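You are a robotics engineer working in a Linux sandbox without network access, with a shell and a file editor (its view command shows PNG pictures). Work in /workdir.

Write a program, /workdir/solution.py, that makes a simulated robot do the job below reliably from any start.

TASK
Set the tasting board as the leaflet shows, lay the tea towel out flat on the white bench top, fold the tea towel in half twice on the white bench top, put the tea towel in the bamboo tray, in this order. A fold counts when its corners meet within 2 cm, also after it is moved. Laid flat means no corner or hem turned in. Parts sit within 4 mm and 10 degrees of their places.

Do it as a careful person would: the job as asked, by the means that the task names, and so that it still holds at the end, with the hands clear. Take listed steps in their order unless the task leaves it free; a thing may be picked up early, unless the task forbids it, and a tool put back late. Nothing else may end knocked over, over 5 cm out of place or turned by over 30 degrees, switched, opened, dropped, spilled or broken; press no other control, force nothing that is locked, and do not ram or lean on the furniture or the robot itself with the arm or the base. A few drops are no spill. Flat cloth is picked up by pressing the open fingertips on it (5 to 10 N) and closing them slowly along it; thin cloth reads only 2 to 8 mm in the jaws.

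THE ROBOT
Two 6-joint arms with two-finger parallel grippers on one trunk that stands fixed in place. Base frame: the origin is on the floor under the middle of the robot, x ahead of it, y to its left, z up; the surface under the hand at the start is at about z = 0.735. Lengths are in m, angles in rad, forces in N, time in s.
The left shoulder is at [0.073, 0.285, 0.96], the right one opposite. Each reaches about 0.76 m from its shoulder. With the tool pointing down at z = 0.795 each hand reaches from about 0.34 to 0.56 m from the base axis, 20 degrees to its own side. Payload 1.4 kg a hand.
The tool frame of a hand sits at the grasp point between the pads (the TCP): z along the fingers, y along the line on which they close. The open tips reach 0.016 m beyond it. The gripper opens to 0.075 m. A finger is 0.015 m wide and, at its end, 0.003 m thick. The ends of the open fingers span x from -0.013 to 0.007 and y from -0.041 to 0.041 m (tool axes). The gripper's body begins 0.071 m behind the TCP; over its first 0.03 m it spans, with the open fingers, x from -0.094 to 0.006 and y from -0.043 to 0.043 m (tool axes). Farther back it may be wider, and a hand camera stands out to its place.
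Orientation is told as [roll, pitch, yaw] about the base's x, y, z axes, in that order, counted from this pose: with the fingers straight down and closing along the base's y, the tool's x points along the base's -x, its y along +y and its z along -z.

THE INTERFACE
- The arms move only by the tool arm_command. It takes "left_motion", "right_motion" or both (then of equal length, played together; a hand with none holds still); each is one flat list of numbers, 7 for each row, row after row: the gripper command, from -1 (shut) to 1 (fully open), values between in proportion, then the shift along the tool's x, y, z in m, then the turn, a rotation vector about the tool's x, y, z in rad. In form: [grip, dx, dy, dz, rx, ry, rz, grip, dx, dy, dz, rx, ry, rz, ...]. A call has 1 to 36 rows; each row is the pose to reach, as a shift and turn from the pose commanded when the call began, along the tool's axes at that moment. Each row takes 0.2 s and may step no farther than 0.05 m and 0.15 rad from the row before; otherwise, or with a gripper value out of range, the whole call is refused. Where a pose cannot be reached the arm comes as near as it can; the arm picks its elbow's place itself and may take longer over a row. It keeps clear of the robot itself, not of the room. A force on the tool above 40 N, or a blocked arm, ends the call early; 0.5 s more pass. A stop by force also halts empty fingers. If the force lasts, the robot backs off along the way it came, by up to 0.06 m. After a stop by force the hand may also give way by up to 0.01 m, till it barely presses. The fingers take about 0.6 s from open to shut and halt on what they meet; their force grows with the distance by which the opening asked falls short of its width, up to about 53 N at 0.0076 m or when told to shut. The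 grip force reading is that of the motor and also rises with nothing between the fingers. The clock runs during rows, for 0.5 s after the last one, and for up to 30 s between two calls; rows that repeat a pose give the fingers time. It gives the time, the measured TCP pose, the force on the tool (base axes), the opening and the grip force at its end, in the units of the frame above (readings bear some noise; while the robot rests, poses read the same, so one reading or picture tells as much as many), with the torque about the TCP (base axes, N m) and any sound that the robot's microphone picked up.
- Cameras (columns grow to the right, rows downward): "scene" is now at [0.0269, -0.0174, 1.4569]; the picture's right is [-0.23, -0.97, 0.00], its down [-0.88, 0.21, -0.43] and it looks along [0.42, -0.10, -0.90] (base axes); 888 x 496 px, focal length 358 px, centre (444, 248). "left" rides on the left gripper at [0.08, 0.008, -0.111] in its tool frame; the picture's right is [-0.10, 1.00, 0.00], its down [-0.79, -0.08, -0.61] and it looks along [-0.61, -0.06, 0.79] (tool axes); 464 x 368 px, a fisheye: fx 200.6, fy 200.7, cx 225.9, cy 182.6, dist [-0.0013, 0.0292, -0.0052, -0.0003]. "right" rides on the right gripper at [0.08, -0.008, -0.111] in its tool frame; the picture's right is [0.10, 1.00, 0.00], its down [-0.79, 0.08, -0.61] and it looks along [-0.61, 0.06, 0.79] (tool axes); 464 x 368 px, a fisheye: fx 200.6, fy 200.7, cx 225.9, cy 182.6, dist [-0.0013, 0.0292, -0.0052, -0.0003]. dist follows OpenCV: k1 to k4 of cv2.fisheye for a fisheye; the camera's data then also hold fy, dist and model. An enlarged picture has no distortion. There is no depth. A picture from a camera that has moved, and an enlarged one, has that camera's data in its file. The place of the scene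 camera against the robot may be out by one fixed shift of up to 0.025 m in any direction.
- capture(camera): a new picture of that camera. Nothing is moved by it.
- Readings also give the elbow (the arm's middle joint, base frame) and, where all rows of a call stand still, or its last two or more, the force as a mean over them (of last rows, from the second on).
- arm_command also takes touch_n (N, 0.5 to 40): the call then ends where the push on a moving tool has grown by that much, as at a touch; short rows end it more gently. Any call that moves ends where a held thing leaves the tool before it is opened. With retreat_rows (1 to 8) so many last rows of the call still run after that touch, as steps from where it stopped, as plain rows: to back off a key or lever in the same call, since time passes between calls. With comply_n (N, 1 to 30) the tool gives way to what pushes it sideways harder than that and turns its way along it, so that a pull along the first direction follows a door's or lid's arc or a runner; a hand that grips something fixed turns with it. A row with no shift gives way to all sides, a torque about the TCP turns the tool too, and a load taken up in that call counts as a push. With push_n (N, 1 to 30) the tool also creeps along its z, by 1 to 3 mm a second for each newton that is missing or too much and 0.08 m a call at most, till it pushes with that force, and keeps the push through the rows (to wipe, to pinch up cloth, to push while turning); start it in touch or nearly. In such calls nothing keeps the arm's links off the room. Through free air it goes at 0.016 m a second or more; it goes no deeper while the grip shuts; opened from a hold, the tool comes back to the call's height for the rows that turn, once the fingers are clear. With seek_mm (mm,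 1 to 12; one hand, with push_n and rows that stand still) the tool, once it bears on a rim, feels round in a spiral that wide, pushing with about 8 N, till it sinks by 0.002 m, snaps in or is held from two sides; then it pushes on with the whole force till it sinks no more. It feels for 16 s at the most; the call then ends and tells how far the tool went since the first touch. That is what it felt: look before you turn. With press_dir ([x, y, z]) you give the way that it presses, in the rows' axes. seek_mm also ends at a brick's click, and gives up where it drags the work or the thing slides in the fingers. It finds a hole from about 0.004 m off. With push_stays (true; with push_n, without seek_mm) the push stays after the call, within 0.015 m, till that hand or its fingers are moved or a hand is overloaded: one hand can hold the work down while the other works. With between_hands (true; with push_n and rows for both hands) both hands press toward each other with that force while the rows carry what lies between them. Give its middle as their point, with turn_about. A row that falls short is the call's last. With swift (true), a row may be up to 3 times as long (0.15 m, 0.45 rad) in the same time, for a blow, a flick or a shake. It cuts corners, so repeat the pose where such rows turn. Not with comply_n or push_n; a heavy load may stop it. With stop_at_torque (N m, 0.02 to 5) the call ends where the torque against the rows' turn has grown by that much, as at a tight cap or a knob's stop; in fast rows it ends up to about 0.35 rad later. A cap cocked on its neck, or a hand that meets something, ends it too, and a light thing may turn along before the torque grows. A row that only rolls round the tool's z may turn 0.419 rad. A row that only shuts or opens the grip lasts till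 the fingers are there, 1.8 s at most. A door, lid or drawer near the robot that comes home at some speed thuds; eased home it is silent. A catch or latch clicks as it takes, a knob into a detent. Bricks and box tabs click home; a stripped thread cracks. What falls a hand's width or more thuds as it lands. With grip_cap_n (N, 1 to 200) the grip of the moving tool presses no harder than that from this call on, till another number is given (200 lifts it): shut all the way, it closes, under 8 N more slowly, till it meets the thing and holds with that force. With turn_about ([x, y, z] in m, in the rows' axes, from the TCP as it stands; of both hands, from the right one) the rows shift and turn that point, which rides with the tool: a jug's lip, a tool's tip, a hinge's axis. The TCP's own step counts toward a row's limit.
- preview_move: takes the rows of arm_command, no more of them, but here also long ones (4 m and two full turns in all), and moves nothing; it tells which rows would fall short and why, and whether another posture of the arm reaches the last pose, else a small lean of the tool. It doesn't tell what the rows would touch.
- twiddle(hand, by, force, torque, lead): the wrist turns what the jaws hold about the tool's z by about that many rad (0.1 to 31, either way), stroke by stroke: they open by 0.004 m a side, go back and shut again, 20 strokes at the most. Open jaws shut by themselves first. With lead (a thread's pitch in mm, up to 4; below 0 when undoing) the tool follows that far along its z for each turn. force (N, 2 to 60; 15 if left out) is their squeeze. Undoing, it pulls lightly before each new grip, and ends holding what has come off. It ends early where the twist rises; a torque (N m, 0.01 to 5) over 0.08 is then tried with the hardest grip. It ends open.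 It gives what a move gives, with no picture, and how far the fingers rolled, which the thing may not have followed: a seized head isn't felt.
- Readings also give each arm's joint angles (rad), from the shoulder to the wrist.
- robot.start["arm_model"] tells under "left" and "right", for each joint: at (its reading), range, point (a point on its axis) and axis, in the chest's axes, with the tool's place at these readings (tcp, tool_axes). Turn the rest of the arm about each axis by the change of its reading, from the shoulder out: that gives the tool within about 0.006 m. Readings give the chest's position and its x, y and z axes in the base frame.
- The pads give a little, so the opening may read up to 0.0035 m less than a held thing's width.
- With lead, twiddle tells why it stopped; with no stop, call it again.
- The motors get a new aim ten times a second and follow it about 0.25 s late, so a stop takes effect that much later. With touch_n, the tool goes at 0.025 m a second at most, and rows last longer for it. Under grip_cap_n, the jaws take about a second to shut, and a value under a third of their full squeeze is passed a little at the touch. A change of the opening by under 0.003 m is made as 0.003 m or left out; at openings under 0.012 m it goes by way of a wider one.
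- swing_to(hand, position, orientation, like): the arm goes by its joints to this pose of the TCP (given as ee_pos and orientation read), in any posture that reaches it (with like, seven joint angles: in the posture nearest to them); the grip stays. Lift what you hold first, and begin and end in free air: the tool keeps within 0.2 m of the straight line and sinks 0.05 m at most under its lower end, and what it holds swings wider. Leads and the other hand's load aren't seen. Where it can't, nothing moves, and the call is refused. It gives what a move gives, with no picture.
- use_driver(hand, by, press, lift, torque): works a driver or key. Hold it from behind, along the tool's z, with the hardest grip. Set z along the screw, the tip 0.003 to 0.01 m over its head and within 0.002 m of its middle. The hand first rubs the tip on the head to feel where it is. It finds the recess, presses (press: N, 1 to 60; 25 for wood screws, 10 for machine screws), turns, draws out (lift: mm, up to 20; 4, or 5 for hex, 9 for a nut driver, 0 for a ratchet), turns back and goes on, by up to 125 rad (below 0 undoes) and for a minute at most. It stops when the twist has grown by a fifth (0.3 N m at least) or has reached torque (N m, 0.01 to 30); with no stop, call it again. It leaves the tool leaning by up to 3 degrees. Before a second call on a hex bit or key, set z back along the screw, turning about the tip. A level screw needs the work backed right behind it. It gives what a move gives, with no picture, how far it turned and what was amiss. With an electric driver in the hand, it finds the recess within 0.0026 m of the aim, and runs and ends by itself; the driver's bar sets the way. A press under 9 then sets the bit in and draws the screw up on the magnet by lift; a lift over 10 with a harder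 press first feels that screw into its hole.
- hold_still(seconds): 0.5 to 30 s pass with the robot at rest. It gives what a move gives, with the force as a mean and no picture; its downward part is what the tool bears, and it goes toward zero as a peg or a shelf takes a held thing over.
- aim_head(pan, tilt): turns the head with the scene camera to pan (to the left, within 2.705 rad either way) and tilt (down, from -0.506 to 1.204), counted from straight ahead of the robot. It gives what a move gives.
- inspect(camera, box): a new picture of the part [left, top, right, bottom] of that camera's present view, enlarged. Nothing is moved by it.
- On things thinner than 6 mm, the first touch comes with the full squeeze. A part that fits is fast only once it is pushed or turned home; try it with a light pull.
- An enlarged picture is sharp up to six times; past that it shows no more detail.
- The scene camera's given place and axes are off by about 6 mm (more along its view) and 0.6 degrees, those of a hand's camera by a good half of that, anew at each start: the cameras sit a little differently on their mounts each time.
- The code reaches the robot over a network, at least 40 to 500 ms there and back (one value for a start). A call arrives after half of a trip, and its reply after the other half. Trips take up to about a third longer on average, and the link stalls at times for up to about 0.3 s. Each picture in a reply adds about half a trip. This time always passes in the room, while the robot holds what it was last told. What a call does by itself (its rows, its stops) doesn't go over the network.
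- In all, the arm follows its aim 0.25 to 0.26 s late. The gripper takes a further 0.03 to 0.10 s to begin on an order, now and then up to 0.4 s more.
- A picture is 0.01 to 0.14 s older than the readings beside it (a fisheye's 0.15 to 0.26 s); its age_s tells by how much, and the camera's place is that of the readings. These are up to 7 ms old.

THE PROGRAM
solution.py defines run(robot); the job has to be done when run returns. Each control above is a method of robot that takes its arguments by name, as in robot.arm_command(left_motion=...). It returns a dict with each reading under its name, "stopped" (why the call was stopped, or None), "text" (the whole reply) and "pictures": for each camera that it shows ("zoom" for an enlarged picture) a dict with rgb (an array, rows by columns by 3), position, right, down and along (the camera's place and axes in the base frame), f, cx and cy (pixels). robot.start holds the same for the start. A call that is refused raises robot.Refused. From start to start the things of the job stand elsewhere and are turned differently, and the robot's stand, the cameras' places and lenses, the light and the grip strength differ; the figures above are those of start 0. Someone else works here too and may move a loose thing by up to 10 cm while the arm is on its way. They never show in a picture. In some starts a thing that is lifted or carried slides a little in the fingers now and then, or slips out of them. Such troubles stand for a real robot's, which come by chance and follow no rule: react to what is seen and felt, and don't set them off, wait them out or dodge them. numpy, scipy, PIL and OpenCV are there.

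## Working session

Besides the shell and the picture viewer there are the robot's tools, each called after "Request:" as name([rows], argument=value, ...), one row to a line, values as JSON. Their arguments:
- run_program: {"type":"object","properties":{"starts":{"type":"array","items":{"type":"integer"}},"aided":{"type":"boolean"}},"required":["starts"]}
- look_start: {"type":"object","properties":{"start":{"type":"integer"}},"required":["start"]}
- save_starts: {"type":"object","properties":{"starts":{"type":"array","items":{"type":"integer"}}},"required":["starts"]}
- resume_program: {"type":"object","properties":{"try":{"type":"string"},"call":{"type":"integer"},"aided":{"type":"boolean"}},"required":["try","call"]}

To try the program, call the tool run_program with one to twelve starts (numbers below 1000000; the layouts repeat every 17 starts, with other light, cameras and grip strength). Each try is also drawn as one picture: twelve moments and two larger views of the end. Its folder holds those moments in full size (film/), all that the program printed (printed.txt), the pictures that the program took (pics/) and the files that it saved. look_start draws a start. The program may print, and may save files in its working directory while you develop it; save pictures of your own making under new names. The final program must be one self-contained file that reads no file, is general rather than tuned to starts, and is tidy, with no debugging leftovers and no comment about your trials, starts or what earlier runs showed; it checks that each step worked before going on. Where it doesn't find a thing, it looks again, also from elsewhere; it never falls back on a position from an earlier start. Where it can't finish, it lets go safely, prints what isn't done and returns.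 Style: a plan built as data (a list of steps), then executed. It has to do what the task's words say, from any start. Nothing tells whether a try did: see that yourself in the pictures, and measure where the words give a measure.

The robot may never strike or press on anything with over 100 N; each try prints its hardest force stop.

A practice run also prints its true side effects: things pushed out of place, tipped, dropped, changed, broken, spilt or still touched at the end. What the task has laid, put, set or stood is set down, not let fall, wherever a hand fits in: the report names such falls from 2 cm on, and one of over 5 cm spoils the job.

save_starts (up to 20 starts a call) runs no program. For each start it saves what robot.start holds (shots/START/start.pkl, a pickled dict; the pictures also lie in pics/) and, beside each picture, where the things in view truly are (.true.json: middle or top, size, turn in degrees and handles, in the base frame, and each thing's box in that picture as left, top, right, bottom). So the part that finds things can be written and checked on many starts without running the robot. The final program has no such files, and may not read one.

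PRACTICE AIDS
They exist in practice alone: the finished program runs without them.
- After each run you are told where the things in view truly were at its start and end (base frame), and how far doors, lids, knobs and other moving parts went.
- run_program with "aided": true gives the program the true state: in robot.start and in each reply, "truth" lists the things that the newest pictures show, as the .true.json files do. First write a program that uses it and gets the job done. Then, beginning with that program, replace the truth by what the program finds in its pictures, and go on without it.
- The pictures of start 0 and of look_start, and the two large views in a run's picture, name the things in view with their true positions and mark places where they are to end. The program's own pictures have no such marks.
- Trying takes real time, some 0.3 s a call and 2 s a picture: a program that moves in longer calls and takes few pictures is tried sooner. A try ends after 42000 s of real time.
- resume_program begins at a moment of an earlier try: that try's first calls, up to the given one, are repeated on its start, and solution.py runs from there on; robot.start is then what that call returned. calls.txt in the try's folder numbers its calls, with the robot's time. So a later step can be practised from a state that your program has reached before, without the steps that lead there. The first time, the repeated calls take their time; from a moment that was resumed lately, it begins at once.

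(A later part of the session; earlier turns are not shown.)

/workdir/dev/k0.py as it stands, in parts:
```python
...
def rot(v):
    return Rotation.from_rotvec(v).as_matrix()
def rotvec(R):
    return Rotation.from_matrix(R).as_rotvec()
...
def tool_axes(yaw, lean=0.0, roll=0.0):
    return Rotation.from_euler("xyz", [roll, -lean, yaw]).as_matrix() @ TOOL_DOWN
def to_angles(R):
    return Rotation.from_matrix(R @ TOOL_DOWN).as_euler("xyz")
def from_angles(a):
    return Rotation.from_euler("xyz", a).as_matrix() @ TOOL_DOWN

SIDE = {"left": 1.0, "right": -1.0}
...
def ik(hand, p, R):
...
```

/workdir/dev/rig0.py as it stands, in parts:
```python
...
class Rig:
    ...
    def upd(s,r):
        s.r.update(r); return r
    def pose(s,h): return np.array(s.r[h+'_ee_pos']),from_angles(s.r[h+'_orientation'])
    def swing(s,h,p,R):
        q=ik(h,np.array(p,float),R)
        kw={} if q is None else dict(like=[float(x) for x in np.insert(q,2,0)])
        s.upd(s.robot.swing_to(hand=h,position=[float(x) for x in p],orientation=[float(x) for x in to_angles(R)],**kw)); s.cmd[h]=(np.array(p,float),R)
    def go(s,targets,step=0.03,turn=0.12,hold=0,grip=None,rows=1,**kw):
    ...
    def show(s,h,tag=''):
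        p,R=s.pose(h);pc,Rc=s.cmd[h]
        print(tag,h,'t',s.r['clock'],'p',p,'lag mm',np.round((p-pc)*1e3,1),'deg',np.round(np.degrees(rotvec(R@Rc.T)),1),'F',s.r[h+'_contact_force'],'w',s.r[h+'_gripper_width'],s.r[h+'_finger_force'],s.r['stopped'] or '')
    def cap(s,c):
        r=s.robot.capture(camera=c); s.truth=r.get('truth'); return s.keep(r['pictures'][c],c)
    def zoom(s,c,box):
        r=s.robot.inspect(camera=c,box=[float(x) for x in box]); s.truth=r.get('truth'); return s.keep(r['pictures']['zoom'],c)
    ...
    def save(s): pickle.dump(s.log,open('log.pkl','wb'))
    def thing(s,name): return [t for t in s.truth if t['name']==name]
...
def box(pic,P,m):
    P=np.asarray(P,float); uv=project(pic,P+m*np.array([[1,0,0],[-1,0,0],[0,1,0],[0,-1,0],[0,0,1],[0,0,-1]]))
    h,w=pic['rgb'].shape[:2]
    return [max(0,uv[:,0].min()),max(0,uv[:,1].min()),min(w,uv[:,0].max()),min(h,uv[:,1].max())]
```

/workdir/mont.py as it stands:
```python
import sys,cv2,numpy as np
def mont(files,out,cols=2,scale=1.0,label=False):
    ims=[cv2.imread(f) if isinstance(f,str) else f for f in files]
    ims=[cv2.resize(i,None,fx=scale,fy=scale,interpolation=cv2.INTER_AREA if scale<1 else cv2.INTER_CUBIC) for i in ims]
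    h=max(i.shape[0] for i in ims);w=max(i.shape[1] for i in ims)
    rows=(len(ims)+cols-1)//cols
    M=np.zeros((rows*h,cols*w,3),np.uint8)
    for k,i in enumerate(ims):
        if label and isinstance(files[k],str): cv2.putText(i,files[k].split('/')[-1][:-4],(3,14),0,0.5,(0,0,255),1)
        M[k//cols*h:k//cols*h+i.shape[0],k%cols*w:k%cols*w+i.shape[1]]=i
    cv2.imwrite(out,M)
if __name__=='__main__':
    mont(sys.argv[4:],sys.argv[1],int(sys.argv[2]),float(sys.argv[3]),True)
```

View /workdir/pics/a.png

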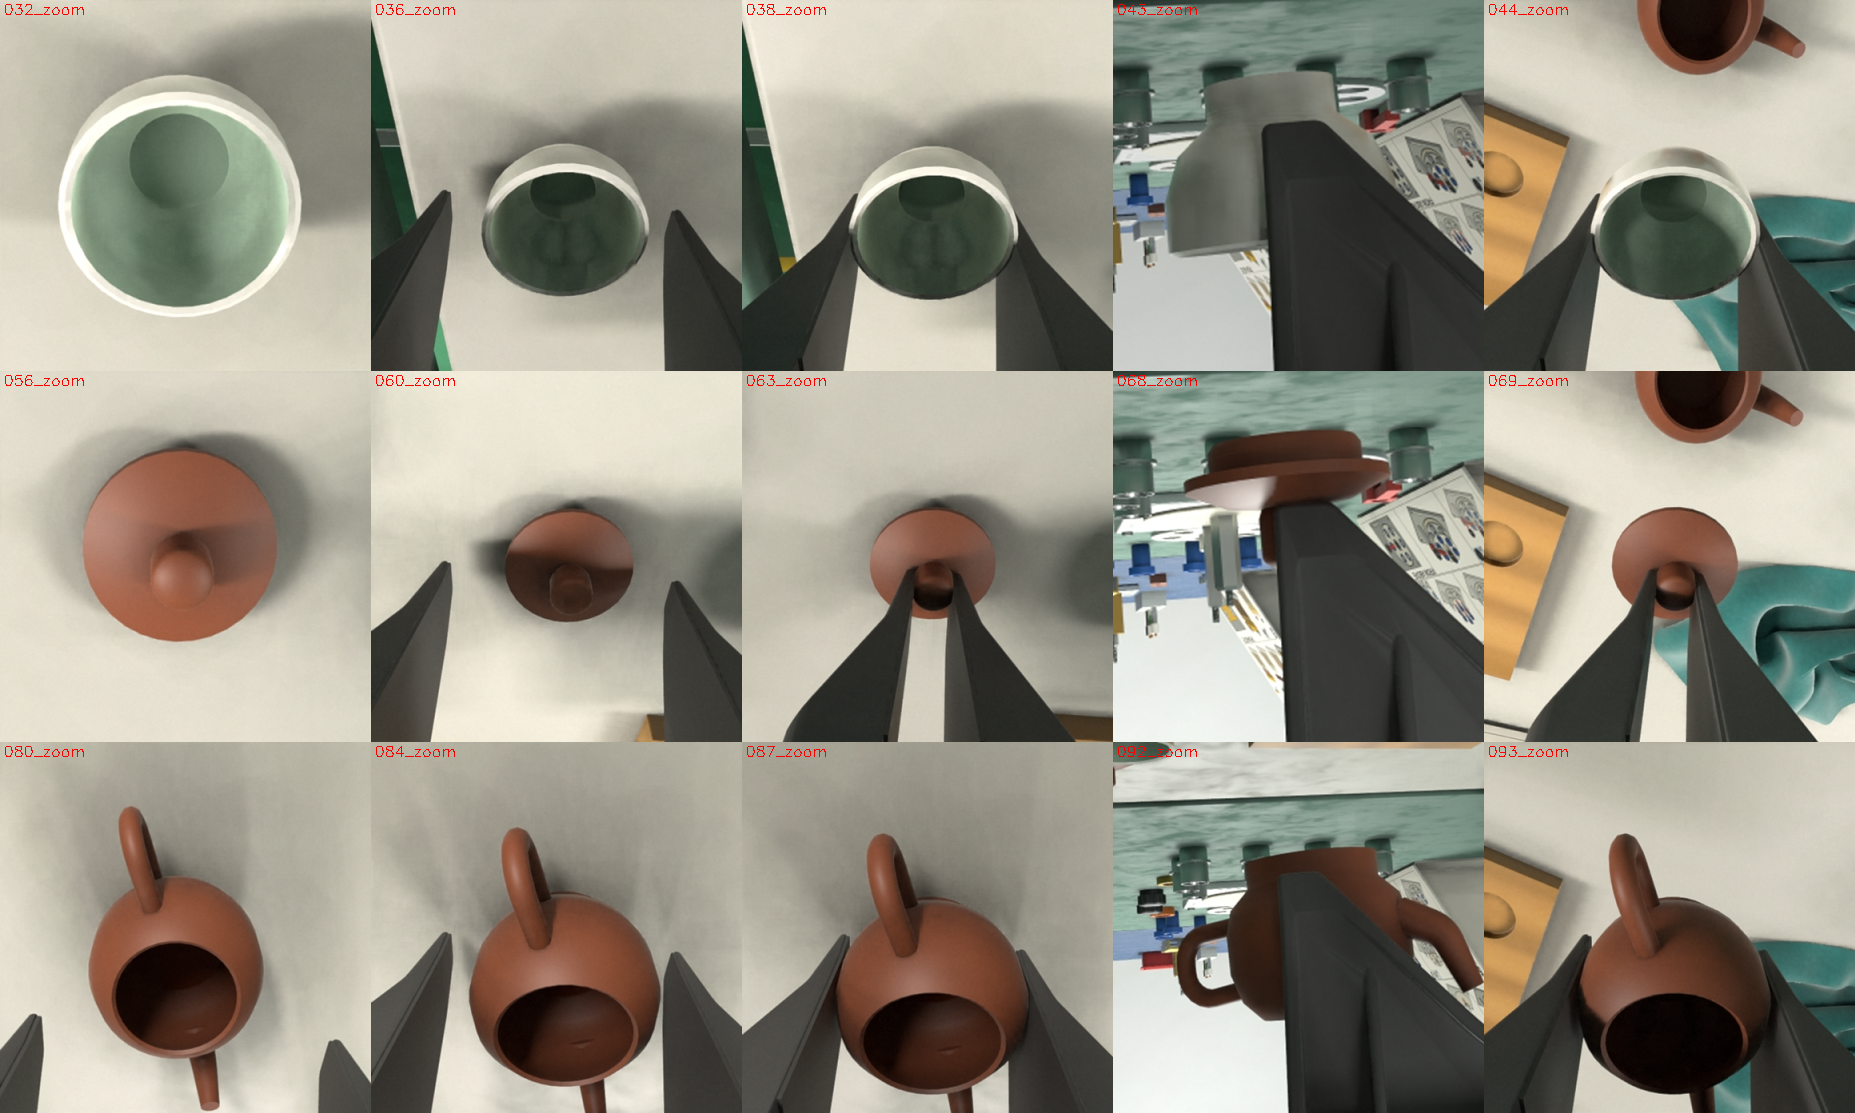

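```bash
cd /workdir; cat >> dev/rig0.py <<'EOF'
def towel(g,tag=''):
    t=g.thing('tea towel')
    if not t: print(tag,'towel not seen'); return None
    t=t[0]; print(tag,{k:v for k,v in t.items() if k not in('name','corners')}); return np.array(t['own_corners'])
def pinch(g,h,P,yaw,lean=0.0,w=0.03,F=7,cap=200):
    R=tool_axes(yaw,lean); gr=w/0.0375-1
    g.go({h:(np.r_[P[:2],0.80],R)},grip=gr)
    g.go({h:(np.r_[P[:2],0.765],R)},step=0.015); g.show(h,'near')
    g.go({h:(np.r_[P[:2],0.735],R)},step=0.005,touch_n=3); g.show(h,'touch')
    g.go({h:g.cmd[h]},rows=5,push_n=F); g.show(h,'press')
    g.cmd[h]=g.pose(h)
    g.go({h:g.cmd[h]},rows=8,hold=2,grip=-1,push_n=F,grip_cap_n=cap); g.show(h,'shut')
    g.cmd[h]=g.pose(h)
EOF
cat > solution.py <<'EOF'
import sys; sys.path.insert(0,'/workdir/dev')
from rig0 import *
import time
def run(robot):
    g=Rig(robot); h='left'; t0=time.time()
    g.upd(robot.aim_head(pan=0,tilt=1.0))
    g.swing('left',[0.35,0.40,0.90],tool_axes(0))
    g.swing('right',[0.30,-0.45,0.92],tool_axes(0))
    p=g.cap('scene'); C=towel(g); B=box(p,[0.47,-0.03,0.74],0.22)
    g.zoom('scene',B)
    c=C[np.argmax(C[:,1])]
    g.go({h:(np.r_[c[:2],0.86],tool_axes(0))})
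    pinch(g,h,c+[0,-0.012,0],0.0,w=0.04); print(time.time()-t0)
    g.zoom('left',[130,70,330,270])
    g.go({h:(np.r_[c[:2],0.82],tool_axes(0))}); g.show(h,'up'); g.zoom('left',[130,70,330,270]); g.zoom('scene',B); towel(g)
    g.go({h:(np.array([0.47,0.03,1.0]),tool_axes(-0.5,0.7))}); g.show(h,'up'); g.zoom('scene',[244,30,644,330]); towel(g)
    g.go({h:(np.array([0.47,0.0,1.2]),tool_axes(-0.6,1.3))},hold=5); g.show(h,'up');  g.cap('scene'); towel(g); print(time.time()-t0)
    g.swing('right',[0.42,-0.25,0.95],tool_axes(1.2,1.0)); g.cap('right'); g.cap('left');towel(g)
    g.save()
EOF
```

```text
(no output)
```

Request:
run_program(starts=[9], aided=true)

```text
start 9: the program ran to its end; ended at 33 s after 22 calls; force stops 0; side effects: tasting towel is still touched; picture: runs/005_start9/film.png
truly, at the start (base frame, m): tasting board middle [0.511, -0.416, 0.743], turned -90.0 degrees; clay teapot middle [0.342, -0.342, 0.759], turned 160.0 degrees; teapot lid middle [0.354, -0.444, 0.748], turned -91.0 degrees; tasting cup middle [0.337, -0.575, 0.752], turned -89.0 degrees; tasting cup middle [0.309, -0.197, 0.752], turned 34.0 degrees; tasting cup middle [0.272, -0.455, 0.752], turned -127.0 degrees; tea towel middle [0.492, -0.01, 0.75], its own corners [[0.468, 0.111, 0.736], [0.445, 0.009, 0.736], [0.549, -0.079, 0.736], [0.535, 0.061, 0.736]], 31% lying open; white bench top top [0.57, -0.06, 0.735], turned -90.0 degrees; bamboo tray top [0.41, 0.275, 0.739], turned -90.0 degrees; bamboo tray middle [0.41, 0.275, 0.746], turned -90.0 degrees; dosing cup middle [0.42, -0.9, 0.754], turned -90.0 degrees; dosing cup middle [0.49, -0.91, 0.754], turned -90.0 degrees
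truly, at the end (base frame, m): tasting board middle [0.511, -0.416, 0.743], turned -90.0 degrees; clay teapot middle [0.342, -0.342, 0.759], turned 160.0 degrees; teapot lid middle [0.354, -0.444, 0.748], turned -91.0 degrees; tasting cup middle [0.337, -0.575, 0.752], turned -89.0 degrees; tasting cup middle [0.309, -0.197, 0.752], turned 34.0 degrees; tasting cup middle [0.272, -0.455, 0.752], turned -127.0 degrees; tea towel middle [0.481, -0.025, 1.006], its own corners [[0.473, -0.019, 1.152], [0.455, -0.046, 0.989], [0.471, 0.018, 0.818], [0.516, 0.004, 0.917]], 11% lying open; white bench top top [0.57, -0.06, 0.735], turned -90.0 degrees; bamboo tray top [0.41, 0.275, 0.739], turned -90.0 degrees; leaflet middle [0.751, -0.299, 0.868], turned -80.0 degrees
 {'centre': [0.492, -0.01, 0.75], 'top_z': 0.786, 'own_corners': [[0.468, 0.111, 0.736], [0.445, 0.009, 0.736], [0.549, -0.079, 0.736], [0.535, 0.061, 0.736]], 'lies_open': 0.31}
near left t 9.9 p [0.4704 0.0987 0.7734] lag mm [ 2.4 -0.3  8.4] deg [-0.5 -0.6 -0.2] F [-4.2, 2.0, 2.1] w 0.0403 0.1 
touch left t 11.8 p [0.4722 0.0988 0.7569] lag mm [0. 0. 0.] deg [0. 0. 0.] F [4.4, -2.0, -0.4] w 0.0403 0.0 stopped in row 6 (left hand): the force on the tool changed by as much as was asked; the commanded pose now lies on the row's line, as far along as the tool got
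press left t 13.5 p [0.4746 0.0965 0.7553] lag mm [ 2.4 -2.3 -1.6] deg [-0.3 -0.7 -0.1] F [1.1, 0.6, 4.2] w 0.0403 0.1 
shut left t 23.0 p [0.4798 0.0897 0.7536] lag mm [ 5.2 -6.8 -1.7] deg [-1.9 -0.7  0.2] F [-1.5, 0.1, 10.1] w 0.0035 21.9 
93.9460232257843
up left t 24.5 p [0.4598 0.1135 0.786 ] lag mm [ -8.2   2.5 -34. ] deg [ 1.9  2.  -0. ] F [4.4, -2.0, -0.9] w 0.0035 21.9 
 {'centre': [0.485, 0.012, 0.75], 'top_z': 0.789, 'own_corners': [[0.45, 0.108, 0.767], [0.425, 0.033, 0.736], [0.548, -0.083, 0.736], [0.535, 0.062, 0.736]], 'lies_open': 0.32}
up left t 27.4 p [0.4669 0.0293 0.9621] lag mm [ -3.1  -0.7 -37.9] deg [2.6 3.  0.4] F [-0.2, 1.4, -1.2] w 0.0035 21.5 
 {'centre': [0.47, 0.0, 0.819], 'top_z': 0.969, 'own_corners': [[0.464, 0.022, 0.95], [0.506, 0.027, 0.769], [0.5, -0.073, 0.736], [0.51, 0.071, 0.736]], 'lies_open': 0.24}
up left t 30.7 p [ 0.4746 -0.0068  1.1533] lag mm [  4.6  -6.8 -46.7] deg [3.7 3.5 0.5] F [0.3, 0.5, -0.5] w 0.0035 20.9 
 {'centre': [0.481, -0.025, 1.006], 'top_z': 1.169, 'own_corners': [[0.473, -0.019, 1.152], [0.45, -0.044, 0.991], [0.485, 0.022, 0.819], [0.523, -0.006, 0.916]], 'lies_open': 0.12}
139.3748426437378
 {'centre': [0.481, -0.026, 1.006], 'top_z': 1.17, 'own_corners': [[0.473, -0.019, 1.152], [0.455, -0.047, 0.989], [0.472, 0.015, 0.818], [0.516, 0.001, 0.917]], 'lies_open': 0.11}
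```

```bash
cd /workdir; P=runs/005_start9/pics; ls $P/*.png | tr '\n' ' '; python3 mont.py pics/a.png 3 0.7 $(ls $P/*.png | tail -n +5) runs/005_start9/film/11*; cat runs/005_start9/calls.txt | tr '\n' ';'
```

```text
runs/005_start9/pics/000_left.png runs/005_start9/pics/000_right.png runs/005_start9/pics/000_scene.png runs/005_start9/pics/004_scene.png runs/005_start9/pics/005_zoom.png runs/005_start9/pics/014_zoom.png runs/005_start9/pics/016_zoom.png runs/005_start9/pics/017_zoom.png runs/005_start9/pics/019_zoom.png runs/005_start9/pics/022_scene.png runs/005_start9/pics/024_right.png runs/005_start9/pics/025_left.png 1 1.2 s aim_head;2 2.7 s swing_to;3 3.9 s swing_to;4 4.0 s capture;5 4.3 s inspect;6 7.3 s arm_command;7 8.7 s arm_command;8 9.9 s arm_command;9 11.8 s arm_command;10 13.5 s arm_command;11 23.0 s arm_command;12 23.2 s inspect;13 24.5 s arm_command;14 24.7 s inspect;15 25.0 s inspect;16 27.4 s arm_command;17 27.5 s inspect;18 30.7 s arm_command;19 30.9 s capture;20 32.2 s swing_to;21 32.4 s capture;22 32.6 s capture;
```

View /workdir/pics/a.png

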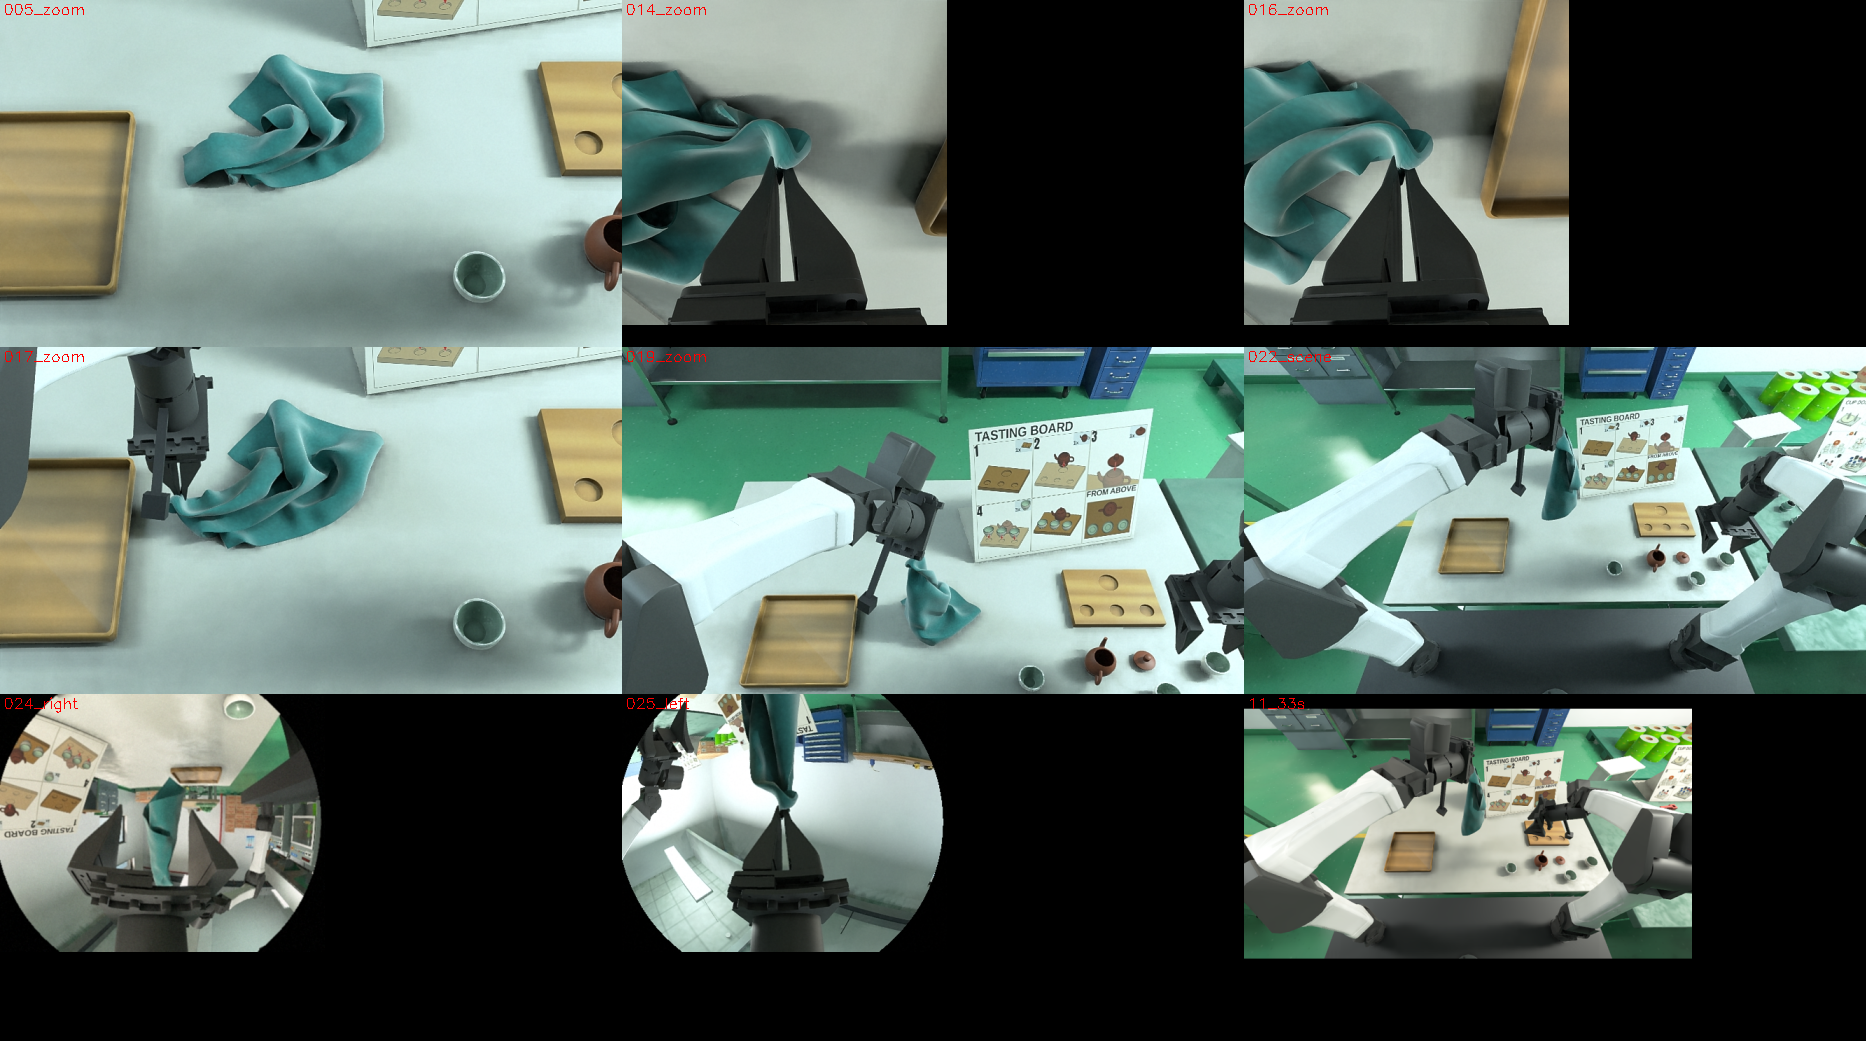

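```bash
cd /workdir; cat >> dev/k0.py <<'EOF'
def fk(hand, q, jac=False):
    s = SIDE[hand]
    pts = np.array([[0.06,0.3*s,0.92],[0.08,0.3*s,0.96],[0.08,0.3*s,1.224],[0.02,0.3*s,1.469],[0.02,0.3*s,1.543],[0.02,0.3*s,1.543],[0.064,0.1336*s,1.543]])
    ax = np.array([[0,0,-s],[0,1,0],[0,1,0],[0,1,0],[-s,0,0],[0,s,0]],float); ax[5]=[0,1,0]
    R = np.array([[1,0,0],[0,0,-s],[0,s,0]],float)
    for j in range(6):
        T = rot(ax[j]*q[j]); pts[j+1:] = (pts[j+1:]-pts[j])@T.T+pts[j]; ax[j+1:] = ax[j+1:]@T.T; R = T@R
    if jac: return np.vstack([np.cross(ax,pts[6]-pts[:6]).T, ax.T])
    return pts[6], R
EOF
cat > dev/rig0.py <<'EOF'
from k0 import *
import pickle,time,re
np.set_printoptions(precision=4,suppress=True,linewidth=160)
def fl(v): return [float(x) for x in v]
class Rig:
    def __init__(s,robot):
        s.robot=robot; s.r=dict(robot.start); s.grip={h:float(np.clip(s.r[h+'_gripper_width']/0.0375-1,-1,1)) for h in SIDE}
        for h in SIDE:
            if s.r[h+'_finger_force']>5: s.grip[h]=-1.0
        s.cmd={h:s.pose(h) for h in SIDE}; s.n=0; s.log=[]; s.mlog=[]; s.t0=time.time()
    def upd(s,r):
        s.r.update(r); return r
    def q(s,h): return np.delete(s.r[h+'_joint angles'],2)
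    def pose(s,h): return np.array(s.r[h+'_ee_pos']),from_angles(s.r[h+'_orientation'])
    def note(s,h,kind):
        s.mlog.append(dict(h=h,kind=kind,cmd=s.cmd[h],pose=s.pose(h),q=s.q(h),F=s.r[h+'_contact_force'],M=s.r[h+'_moment'],w=s.r[h+'_gripper_width'],t=s.r['clock']))
    def swing(s,h,p,R):
        q=ik(h,np.array(p,float),R)
        kw={} if q is None else dict(like=fl(np.insert(q,2,0)))
        s.upd(s.robot.swing_to(hand=h,position=fl(p),orientation=fl(to_angles(R)),**kw)); s.cmd[h]=(np.array(p,float),R); s.note(h,'swing')
    def path(s,paths,grips=None,**kw):
        N=len(next(iter(paths.values())))
        for a in range(0,N,36):
            args={}
            for h,P in paths.items():
                p0,R0=s.cmd[h]
                args[h+'_motion']=fl(x for k,(p,R) in list(enumerate(P))[a:a+36] for x in ((grips[h][k] if grips else s.grip[h]),*(R0.T@(np.array(p)-p0)),*rotvec(R0.T@R)))
            r=s.upd(s.robot.arm_command(**args,**kw))
            extra=[l for l in r['text'].split('\n') if not re.match(r'(clock|left|right|chest|head)[_ :]',l) or 'short' in l]
            if extra and not r['stopped']: print('   TEXT',extra)
            for h,P in paths.items():
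                P=P[a:a+36]
                if r['stopped']:
                    m=re.search(r'row (\d+)',r['stopped']); k=min(int(m.group(1)),len(P))-1 if m else len(P)-1
                    pa=P[k-1][0] if k else s.cmd[h][0]; pb=P[k][0]; d=np.array(pb)-pa
                    t=(s.pose(h)[0]-pa)@d/max(d@d,1e-12)
                    s.cmd[h]=(pa+t*d,P[k][1])
                else: s.cmd[h]=(np.array(P[-1][0],float),P[-1][1])
                if grips: s.grip[h]=grips[h][min(N,a+36)-1]
                s.note(h,'stop' if r['stopped'] else 'go')
            if r['stopped']: break
        return r
    def go(s,targets,step=0.03,turn=0.12,hold=0,grip=None,rows=1,**kw):
        n=rows
        for h,(p,R) in targets.items():
            p0,R0=s.cmd[h]
            n=max(n,int(np.ceil(np.linalg.norm(np.array(p)-p0)/step)),int(np.ceil(np.linalg.norm(rotvec(R0.T@R))/turn)))
        paths={};grips={}
        T=[min(1,k/n) for k in range(1,n+hold+1)]
        for h,(p,R) in targets.items():
            p0,R0=s.cmd[h]; w=rotvec(R0.T@R)
            g0=s.grip[h]; g=g0 if grip is None else (grip[h] if isinstance(grip,dict) else grip)
            paths[h]=[(p0+t*(np.array(p)-p0),R0@rot(w*t)) for t in T]; grips[h]=[g0+(g-g0)*t for t in T]
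        return s.path(paths,grips,**kw)
    def show(s,h,tag=''):
        p,R=s.pose(h);pc,Rc=s.cmd[h]
        print(tag,h,'t',s.r['clock'],'real',int(time.time()-s.t0),'p',p,'lag',np.round((p-pc)*1e3,1),np.round(np.degrees(rotvec(R@Rc.T)),1),'F',s.r[h+'_contact_force'],'w',s.r[h+'_gripper_width'],s.r[h+'_finger_force'],(s.r['stopped'] or '')[:70])
    def cap(s,c):
        r=s.robot.capture(camera=c); s.truth=r.get('truth'); return s.keep(r['pictures'][c],c)
    def zoom(s,c,box):
        r=s.robot.inspect(camera=c,box=fl(box)); s.truth=r.get('truth'); return s.keep(r['pictures']['zoom'],c)
    def keep(s,p,c):
        s.log.append(dict(pic=p,cam=c,truth=s.truth,state={k:v for k,v in s.r.items() if k not in('pictures','text','truth','arm_model')})); return p
    def save(s): pickle.dump(s.log,open('log.pkl','wb')); pickle.dump(s.mlog,open('mlog.pkl','wb'))
    def thing(s,name): return [t for t in s.truth if t['name']==name]
def project(pic,P):
    d=np.asarray(P,float)-pic['position']; x,y,z=d@pic['right'],d@pic['down'],d@pic['along']
    if pic.get('model')=='fisheye':
        r=np.hypot(x,y)+1e-12; t=np.arctan2(r,z); k=pic['dist']; td=t*(1+k[0]*t**2+k[1]*t**4+k[2]*t**6+k[3]*t**8)
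        return np.stack([pic['cx']+pic['f']*td*x/r,pic['cy']+pic['fy']*td*y/r],-1)
    return np.stack([pic['cx']+pic['f']*x/z,pic['cy']+pic['f']*y/z],-1)
def box(pic,P,m,mz=None):
    mz=m if mz is None else mz
    P=np.asarray(P,float); uv=project(pic,P+np.array([[m,0,0],[-m,0,0],[0,m,0],[0,-m,0],[0,0,mz],[0,0,-mz]]))
    h,w=pic['rgb'].shape[:2]
    return [max(0,uv[:,0].min()),max(0,uv[:,1].min()),min(w,uv[:,0].max()),min(h,uv[:,1].max())]
def towel(g,tag=''):
    t=g.thing('tea towel')
    if not t: print(tag,'towel not seen'); return None
    t=t[0]; C=np.array(t['own_corners'])
    print(tag,'open',t.get('lies_open'),'top',t['top_z'],t['own_corners'],'sides',np.round(np.linalg.norm(C-np.roll(C,-1,0),axis=1),3)); return C
KP=np.array([80,80,80,10,10,10.])
def pressed(h,p,R,F):
    q=ik(h,p,R); J=fk(h,q,True); return fk(h,q+J[:3].T@np.array(F)/KP)
def pinch(g,spots,w=0.03,F=7,rows=2):
    """spots: hand -> (P, R)"""
    gr=w/0.0375-1
    g.go({h:(np.r_[P[:2],0.79],R) for h,(P,R) in spots.items()},grip=gr)
    g.go({h:(np.r_[P[:2],0.747],R) for h,(P,R) in spots.items()},step=0.015)
    for h in spots: g.show(h,'near')
    g.go({h:pressed(h,np.r_[P[:2],0.752],R,[0,0,-F]) for h,(P,R) in spots.items()},step=0.01)
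    for h in spots: g.show(h,'press')
    g.go({h:g.cmd[h] for h in spots},rows=rows,grip=-1)
    for h in spots: g.show(h,'shut')
    g.go({h:(np.r_[P[:2],0.80],R) for h,(P,R) in spots.items()})
    for h in spots: g.show(h,'up')
EOF
cd dev; python3 -c "
from rig0 import *
for h in SIDE:
  p=np.array([0.4,0.1,0.8]);R=tool_axes(0.4,0.3,0.1);q=ik(h,p,R);a,b=fk(h,q);print(a,abs(b-R).max(), pressed(h,p,R,[0,0,-7])[0])
"
cd ..; cat > solution.py <<'EOF'
import sys; sys.path.insert(0,'/workdir/dev')
from rig0 import *
def run(robot):
    g=Rig(robot)
    try: main(g,robot)
    finally: g.save()
def main(g,robot):
    g.upd(robot.aim_head(pan=0,tilt=1.0))
    g.swing('left',[0.35,0.40,0.90],tool_axes(0))
    g.swing('right',[0.32,-0.35,0.90],tool_axes(0))
    p=g.cap('scene'); C=towel(g)
    bench=np.array(g.thing('white bench top')[0]['top']); y0=bench[1]+0.02; x0=bench[0]-0.34
    B=box(p,[x0+0.22,y0,0.74],0.2,0.01)
    g.zoom('scene',B)
    c=C[3]; R=tool_axes(0.5,0.45)
    g.go({'right':(np.r_[c[:2],0.86],R)})
    pinch(g,{'right':(c+[0.004,-0.008,0],R)},w=0.03)
    g.zoom('right',[150,90,300,240])
    g.go({'right':(np.array([c[0]-0.05,c[1]-0.08,0.86]),R)}); g.zoom('scene',B); C=towel(g)
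    c=C[0]; R=tool_axes(-0.4,0.2)
    g.go({'left':(np.r_[c[:2],0.86],R)})
    pinch(g,{'left':(c+[0,-0.008,0],R)},w=0.03)
    g.zoom('left',[150,90,300,240])
    RL,RR=tool_axes(-0.5,0.7),tool_axes(0.5,0.7)
    x=x0+0.30
    g.go({'left':([x,y0+0.09,1.0],RL),'right':([x,y0-0.09,1.0],RR)}); g.zoom('scene',[294,50,594,300]); towel(g)
    g.go({'left':([x,y0+0.16,1.0],RL),'right':([x,y0-0.16,1.0],RR)},step=0.005,touch_n=3); g.show('left','taut'); g.show('right','taut'); g.zoom('scene',[294,50,594,300]); towel(g)
    yl,yr=g.pose('left')[0][1]-0.003,g.pose('right')[0][1]+0.003
    g.go({'left':([x,yl,0.96],RL),'right':([x,yr,0.96],RR)})
    RL,RR=tool_axes(-0.4,0.5),tool_axes(0.4,0.5)
    g.go({'left':([x0+0.12,yl,0.775],RL),'right':([x0+0.12,yr,0.775],RR)},step=0.02)
    g.go({'left':([x0+0.08,yl,0.748],RL),'right':([x0+0.08,yr,0.748],RR)},step=0.02);g.show('left','laid'); g.zoom('scene',B); towel(g)
    g.go({h:g.cmd[h] for h in SIDE},grip=-0.2)
    g.go({h:(g.cmd[h][0]+[-0.02,0,0.05],g.cmd[h][1]) for h in SIDE})
    g.go({'left':([0.35,0.40,0.90],tool_axes(0)),'right':([0.32,-0.35,0.90],tool_axes(0))},step=0.045); g.zoom('scene',B); towel(g); g.show('left','end')
EOF
```

```text
[0.4 0.1 0.8] 4.440892098500626e-16 [0.389  0.1049 0.7839]
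[0.4 0.1 0.8] 6.38378239159465e-16 [0.3868 0.0829 0.7709]
```

Request:
run_program(starts=[9,14,10], aided=true)

```text
start 9: the program ran to its end; ended at 47 s after 33 calls; force stops 0; side effects: none; picture: runs/006_start9/film.png
truly, at the start (base frame, m): tasting board middle [0.511, -0.416, 0.743], turned -90.0 degrees; clay teapot middle [0.342, -0.342, 0.759], turned 160.0 degrees; teapot lid middle [0.354, -0.444, 0.748], turned -91.0 degrees; tasting cup middle [0.337, -0.575, 0.752], turned -89.0 degrees; tasting cup middle [0.309, -0.197, 0.752], turned 34.0 degrees; tasting cup middle [0.272, -0.455, 0.752], turned -127.0 degrees; tea towel middle [0.492, -0.01, 0.75], its own corners [[0.468, 0.111, 0.736], [0.445, 0.009, 0.736], [0.549, -0.079, 0.736], [0.535, 0.061, 0.736]], 31% lying open; white bench top top [0.57, -0.06, 0.735], turned -90.0 degrees; bamboo tray top [0.41, 0.275, 0.739], turned -90.0 degrees; bamboo tray middle [0.41, 0.275, 0.746], turned -90.0 degrees; dosing cup middle [0.42, -0.9, 0.754], turned -90.0 degrees; dosing cup middle [0.49, -0.91, 0.754], turned -90.0 degrees
truly, at the end (base frame, m): tasting board middle [0.511, -0.416, 0.743], turned -90.0 degrees; clay teapot middle [0.342, -0.342, 0.759], turned 160.0 degrees; teapot lid middle [0.354, -0.444, 0.748], turned -91.0 degrees; tasting cup middle [0.337, -0.575, 0.752], turned -89.0 degrees; tasting cup middle [0.326, -0.255, 0.755], turned 46.0 degrees; tasting cup middle [0.272, -0.455, 0.752], turned -127.0 degrees; tea towel middle [0.401, -0.144, 0.746], its own corners [[0.371, -0.208, 0.736], [0.387, -0.1, 0.736], [0.541, -0.191, 0.756], [0.275, -0.204, 0.754]], 38% lying open; white bench top top [0.57, -0.06, 0.735], turned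 -90.0 degrees; bamboo tray top [0.41, 0.275, 0.739], turned -90.0 degrees; bamboo tray middle [0.41, 0.275, 0.746], turned -90.0 degrees; leaflet middle [0.751, -0.299, 0.868], turned -80.0 degrees
68] lag [11.8  3.1 43.5] [ 4.6 -5.  -1.2] F [0.2, 1.0, 7.8] w 0.0018 52.7 
up right t 15.8 real 31 p [0.5216 0.0346 0.7873] lag [-17.4 -18.4 -12.7] [-0.9  2.4 -1. ] F [9.7, 6.7, -1.9] w 0.0018 53.2 
 open 0.24 top 0.843 [[0.472, 0.099, 0.738], [0.444, 0.009, 0.736], [0.549, -0.08, 0.736], [0.469, -0.022, 0.825]] sides [0.094 0.138 0.133 0.149]
near left t 23.3 real 62 p [0.4763 0.0902 0.7565] lag [ 4.3 -0.8  9.5] [-0.5 -0.8 -0.2] F [0.0, -0.2, 1.5] w 0.0302 0.1 
press left t 24.6 real 70 p [0.4748 0.0904 0.7534] lag [17.6 -8.2 22.5] [-2.  -3.7 -0.1] F [0.6, 0.0, 6.1] w 0.0301 0.1 
shut left t 30.9 real 103 p [0.4739 0.0885 0.753 ] lag [ 16.7 -10.1  22.1] [-2.5 -3.5 -0.1] F [-1.3, 0.6, 7.3] w 0.0 39.4 
up left t 32.1 real 112 p [0.4679 0.0932 0.7898] lag [ -4.1   2.2 -10.2] [ 0.1  1.3 -0. ] F [-3.0, 1.5, -1.2] w 0.0 40.2 
 open 0.25 top 0.975 [[0.434, -0.196, 0.736], [0.45, -0.111, 0.736], [0.626, -0.165, 0.736], [0.515, -0.129, 0.959]] sides [0.086 0.184 0.252 0.247]
taut left t 36.0 real 131 p [0.5293 0.0543 0.9888] lag [ -0.7   0.  -11.2] [0.8 1.4 0.5] F [-1.2, 1.1, -0.1] w 0.0 39.3 stopped in row 2 (left hand): the force on the tool changed by as much
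taut right t 36.0 real 131 p [ 0.517  -0.1479  0.9913] lag [-13.    0.   -8.7] [-0.8  2.3 -1.1] F [2.0, 0.6, 1.4] w 0.0018 53.5 stopped in row 2 (left hand): the force on the tool changed by as much
 open 0.25 top 0.977 [[0.447, -0.214, 0.736], [0.45, -0.111, 0.736], [0.628, -0.168, 0.736], [0.516, -0.131, 0.961]] sides [0.103 0.187 0.254 0.25 ]
   TEXT ["right hand out of reach, approached as far as the arm can: row 3 (row 3: the arm would meet the robot's body; short by 0.015 m and 0.0 rad)"]
laid left t 42.1 real 160 p [0.3068 0.0501 0.7473] lag [-3.2 -1.2 -0.7] [0.4 1.1 0.4] F [0.5, 0.0, 5.8] w 0.0 39.6 
 open 0.3 top 0.784 [[0.372, -0.208, 0.736], [0.387, -0.1, 0.736], [0.539, -0.188, 0.758], [0.305, -0.13, 0.747]] sides [0.109 0.177 0.241 0.103]
   TEXT ["left hand out of reach, approached as far as the arm can: row 1 (row 1: the arm would meet the robot's body; short by 0.019 m and 0.0 rad)", "right hand out of reach, approached as far as the arm can: row 1 (row 1: the arm would meet the robot's body; short by 0.027 m and 0.0 rad)"]
 open 0.38 top 0.783 [[0.371, -0.208, 0.736], [0.387, -0.1, 0.736], [0.541, -0.191, 0.756], [0.275, -0.204, 0.754]] sides [0.109 0.18  0.266 0.098]
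end left t 46.8 real 181 p [0.3561 0.3979 0.8539] lag [  6.1  -2.1 -46.1] [0.5 0.9 0.7] F [-5.6, -2.1, -0.2] w 0.0301 0.1

start 14: the program crashed; ended at 12 s after 8 calls; force stops 0; side effects: tasting towel is still touched; picture: runs/006_start14/film.png
truly, at the start (base frame, m): tasting board middle [0.514, -0.411, 0.743], turned -87.0 degrees; clay teapot middle [0.366, -0.133, 0.759], turned 106.0 degrees; teapot lid middle [0.382, -0.469, 0.748], turned -164.0 degrees; tasting cup middle [0.366, -0.242, 0.752], turned -98.0 degrees; tasting cup middle [0.279, -0.293, 0.752], turned 46.0 degrees; tasting cup middle [0.383, -0.358, 0.752], turned 170.0 degrees; tea towel middle [0.512, -0.002, 0.751], its own corners [[0.503, 0.116, 0.736], [0.467, 0.011, 0.736], [0.57, -0.088, 0.736], [0.57, 0.045, 0.736]], 29% lying open; white bench top top [0.57, -0.01, 0.735], turned -90.0 degrees; bamboo tray top [0.41, 0.325, 0.739], turned -90.0 degrees; bamboo tray middle [0.41, 0.325, 0.746], turned -90.0 degrees
truly, at the end (base frame, m): tasting board middle [0.514, -0.411, 0.743], turned -87.0 degrees; clay teapot middle [0.366, -0.133, 0.759], turned 106.0 degrees; teapot lid middle [0.382, -0.469, 0.748], turned -164.0 degrees; tasting cup middle [0.366, -0.242, 0.752], turned -98.0 degrees; tasting cup middle [0.279, -0.293, 0.752], turned 46.0 degrees; tasting cup middle [0.383, -0.358, 0.752], turned 170.0 degrees; tea towel middle [0.512, -0.003, 0.75], its own corners [[0.503, 0.116, 0.736], [0.467, 0.011, 0.736], [0.57, -0.088, 0.736], [0.57, 0.045, 0.736]], 29% lying open; white bench top top [0.57, -0.01, 0.735], turned -90.0 degrees; bamboo tray top [0.41, 0.325, 0.739], turned -90.0 degrees; bamboo tray middle [0.41, 0.325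, 0.746], turned -90.0 degrees; leaflet middle [0.769, -0.351, 0.868], turned -98.0 degrees
 open 0.29 top 0.784 [[0.503, 0.116, 0.736], [0.467, 0.011, 0.736], [0.57, -0.088, 0.736], [0.57, 0.045, 0.736]] sides [0.111 0.143 0.133 0.098]
   TEXT ["right hand out of reach, approached as far as the arm can: row 15 (row 15: the arm can't take that pose from this posture; short by 0.018 m and 0.017 rad)"]
near right t 12.1 real 13 p [ 0.5443 -0.0003  0.7601] lag [-29.7 -37.3  13.1] [ 0.1  2.2 -2.9] F [0.8, 0.8, 2.2] w 0.0297 0.1 
Traceback (most recent call last):
  File "solution.py", line 5, in run
    try: main(g,robot)
         ~~~~^^^^^^^^^
  File "solution.py", line 17, in main
    pinch(g,{'right':(c+[0.004,-0.008,0],R)},w=0.03)
    ~~~~~^^^^^^^^^^^^^^^^^^^^^^^^^^^^^^^^^^^^^^^^^^^
  File "/workdir/dev/rig0.py", line 91, in pinch
    g.go({h:pressed(h,np.r_[P[:2],0.752],R,[0,0,-F]) for h,(P,R) in spots.items()},step=0.01)
            ~~~~~~~^^^^^^^^^^^^^^^^^^^^^^^^^^^^^^^^^
  File "/workdir/dev/rig0.py", line 84, in pressed
    q=ik(h,p,R); J=fk(h,q,True); return fk(h,q+J[:3].T@np.array(F)/KP)
                   ~~^^^^^^^^^^
  File "/workdir/dev/k0.py", line 55, in fk
    T = rot(ax[j]*q[j]); pts[j+1:] = (pts[j+1:]-pts[j])@T.T+pts[j]; ax[j+1:] = ax[j+1:]@T.T; R = T@R
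                  ~^^^
TypeError: 'NoneType' object is not subscriptable

start 10: the program ran to its end; ended at 42 s after 33 calls; force stops 0; side effects: none; picture: runs/006_start10/film.png
truly, at the start (base frame, m): tasting board middle [0.477, -0.236, 0.743], turned -99.0 degrees; clay teapot middle [0.327, -0.193, 0.759], turned -92.0 degrees; teapot lid middle [0.239, -0.316, 0.748], turned 21.0 degrees; tasting cup middle [0.242, -0.056, 0.752], turned 104.0 degrees; tasting cup middle [0.327, -0.492, 0.752], turned -169.0 degrees; tasting cup middle [0.228, -0.466, 0.752], turned 19.0 degrees; tea towel middle [0.439, 0.057, 0.751], its own corners [[0.431, 0.173, 0.736], [0.421, 0.066, 0.736], [0.491, -0.022, 0.736], [0.488, 0.104, 0.736]], 30% lying open; white bench top top [0.52, 0.04, 0.735], turned -90.0 degrees; bamboo tray top [0.36, 0.375, 0.739], turned -90.0 degrees; bamboo tray middle [0.36, 0.375, 0.746], turned -90.0 degrees; dosing cup middle [0.37, -0.8, 0.754], turned -90.0 degrees
truly, at the end (base frame, m): tasting board middle [0.477, -0.236, 0.743], turned -99.0 degrees; clay teapot middle [0.245, -0.202, 0.759], turned -92.0 degrees; teapot lid middle [0.239, -0.316, 0.748], turned 21.0 degrees; tasting cup middle [0.242, -0.056, 0.752], turned 104.0 degrees; tasting cup middle [0.327, -0.492, 0.752], turned -169.0 degrees; tasting cup middle [0.228, -0.466, 0.752], turned 19.0 degrees; tea towel middle [0.417, -0.006, 0.749], its own corners [[0.31, -0.016, 0.736], [0.441, 0.046, 0.736], [0.548, -0.121, 0.736], [0.291, -0.023, 0.75]], 28% lying open; white bench top top [0.52, 0.04, 0.735], turned -90.0 degrees; bamboo tray top [0.36, 0.375, 0.739], turned -90.0 degrees; bamboo tray middle [0.36, 0.375,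 0.746], turned -90.0 degrees; leaflet middle [0.723, -0.246, 0.868], turned -81.0 degrees
0.3] F [-0.9, -0.2, 4.8] w 0.0298 0.0 
press left t 24.5 real 60 p [0.4265 0.1658 0.7542] lag [16.4 -6.2 17. ] [-1.3 -3.1 -0.1] F [1.2, 0.7, 6.5] w 0.0298 0.1 
shut left t 26.0 real 68 p [0.426  0.1657 0.754 ] lag [15.9 -6.3 16.8] [-1.4 -3.  -0.1] F [1.6, 0.3, 6.1] w 0.0 39.4 
up left t 27.4 real 74 p [0.4198 0.168  0.792 ] lag [-4.2  1.  -8. ] [ 0.2  1.1 -0.2] F [1.7, -0.4, -1.8] w 0.0 39.6 
 open 0.23 top 0.992 [[0.367, -0.044, 0.736], [0.456, 0.052, 0.736], [0.582, -0.11, 0.755], [0.476, -0.026, 0.982]] sides [0.131 0.206 0.264 0.27 ]
taut left t 31.2 real 97 p [0.4771 0.1503 0.9919] lag [-2.9  0.  -8.1] [0.3 1.1 0.3] F [-0.3, 0.1, 0.1] w 0.0 40.1 stopped in row 2 (right hand): the force on the tool changed by as muc
taut right t 31.2 real 97 p [ 0.4768 -0.0384  0.9921] lag [-3.2  0.  -7.9] [-0.3  1.1 -0.6] F [-0.3, 0.1, 0.0] w 0.0018 49.9 stopped in row 2 (right hand): the force on the tool changed by as muc
 open 0.23 top 0.995 [[0.361, -0.044, 0.736], [0.456, 0.052, 0.736], [0.576, -0.12, 0.757], [0.477, -0.027, 0.984]] sides [0.135 0.211 0.265 0.274]
   TEXT ["left hand out of reach, approached as far as the arm can: row 13 (row 13: the arm would meet the robot's body; short by 0.013 m and 0.017 rad)", "right hand out of reach, approached as far as the arm can: row 13 (row 13: the arm would meet the robot's body; short by 0.01 m and 0.0 rad)"]
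   TEXT ["left hand out of reach, approached as far as the arm can: row 1 (row 1: the arm would meet the robot's body; short by 0.016 m and 0.0 rad)", "right hand out of reach, approached as far as the arm can: row 1 (row 1: the arm would meet the robot's body; short by 0.017 m and 0.0 rad)"]
laid left t 36.8 real 128 p [0.3029 0.1436 0.782 ] lag [42.9 -3.7 34. ] [-0.1  0.6 -0.4] F [-0.4, 1.6, 1.3] w 0.0 38.6 
 open 0.28 top 0.794 [[0.309, -0.016, 0.736], [0.441, 0.046, 0.736], [0.547, -0.122, 0.736], [0.299, -0.023, 0.769]] sides [0.146 0.199 0.269 0.035]
   TEXT ["left hand out of reach, approached as far as the arm can: row 1 (row 1: the arm would meet the robot's body; short by 0.025 m and 0.0 rad)", "right hand out of reach, approached as far as the arm can: row 1 (row 1: the arm would meet the robot's body; short by 0.025 m and 0.0 rad)"]
 open 0.28 top 0.794 [[0.31, -0.016, 0.736], [0.441, 0.046, 0.736], [0.548, -0.121, 0.736], [0.291, -0.023, 0.75]] sides [0.145 0.198 0.275 0.025]
end left t 41.5 real 141 p [0.4107 0.3944 0.8872] lag [ 60.7  -5.6 -12.8] [0.  0.  0.2] F [-5.3, -2.3, -0.7] w 0.0301 0.1
```

```bash
cd /workdir; python3 mont.py pics/a.png 4 0.55 $(ls runs/006_start9/pics/*zoom.png | head -4) $(ls runs/006_start10/pics/*zoom.png | head -4); grep -h -E "near|press|shut" runs/006_start{9,10}/printed.txt | cut -c1-170
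```

```text
near right t 11.0 real 12 p [0.5283 0.0382 0.7597] lag [-10.7 -14.8  12.7] [ 0.4  0.3 -1.3] F [4.0, 3.7, 1.7] w 0.0304 0.1 
press right t 12.7 real 17 p [0.5269 0.0383 0.757 ] lag [12.   2.7 43.7] [ 4.6 -5.  -1.2] F [-2.7, -0.9, 7.0] w 0.0304 0.3 
shut right t 14.3 real 24 p [0.5267 0.0387 0.7568] lag [11.8  3.1 43.5] [ 4.6 -5.  -1.2] F [0.2, 1.0, 7.8] w 0.0018 52.7 
near left t 23.3 real 62 p [0.4763 0.0902 0.7565] lag [ 4.3 -0.8  9.5] [-0.5 -0.8 -0.2] F [0.0, -0.2, 1.5] w 0.0302 0.1 
press left t 24.6 real 70 p [0.4748 0.0904 0.7534] lag [17.6 -8.2 22.5] [-2.  -3.7 -0.1] F [0.6, 0.0, 6.1] w 0.0301 0.1 
shut left t 30.9 real 103 p [0.4739 0.0885 0.753 ] lag [ 16.7 -10.1  22.1] [-2.5 -3.5 -0.1] F [-1.3, 0.6, 7.3] w 0.0 39.4 
near right t 11.1 real 9 p [0.4897 0.0905 0.7606] lag [-2.3 -5.5 13.6] [ 1.2 -0.2 -0.8] F [0.5, -0.3, 1.3] w 0.0299 0.0 
press right t 12.8 real 13 p [0.4858 0.0845 0.749 ] lag [16.   8.3 34.5] [ 4.3 -4.4 -0.8] F [-2.8, -2.8, 7.0] w 0.0299 0.1 
shut right t 14.7 real 20 p [0.4863 0.0836 0.749 ] lag [16.5  7.4 34.5] [ 3.9 -4.7 -0.7] F [-1.3, -1.2, 6.4] w 0.0018 50.2 
near left t 23.4 real 54 p [0.4273 0.1656 0.7551] lag [ 3.3 -1.4  8.1] [-0.4 -0.4 -0.3] F [-0.9, -0.2, 4.8] w 0.0298 0.0 
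press left t 24.5 real 60 p [0.4265 0.1658 0.7542] lag [16.4 -6.2 17. ] [-1.3 -3.1 -0.1] F [1.2, 0.7, 6.5] w 0.0298 0.1 
shut left t 26.0 real 68 p [0.426  0.1657 0.754 ] lag [15.9 -6.3 16.8] [-1.4 -3.  -0.1] F [1.6, 0.3, 6.1] w 0.0 39.4 
```

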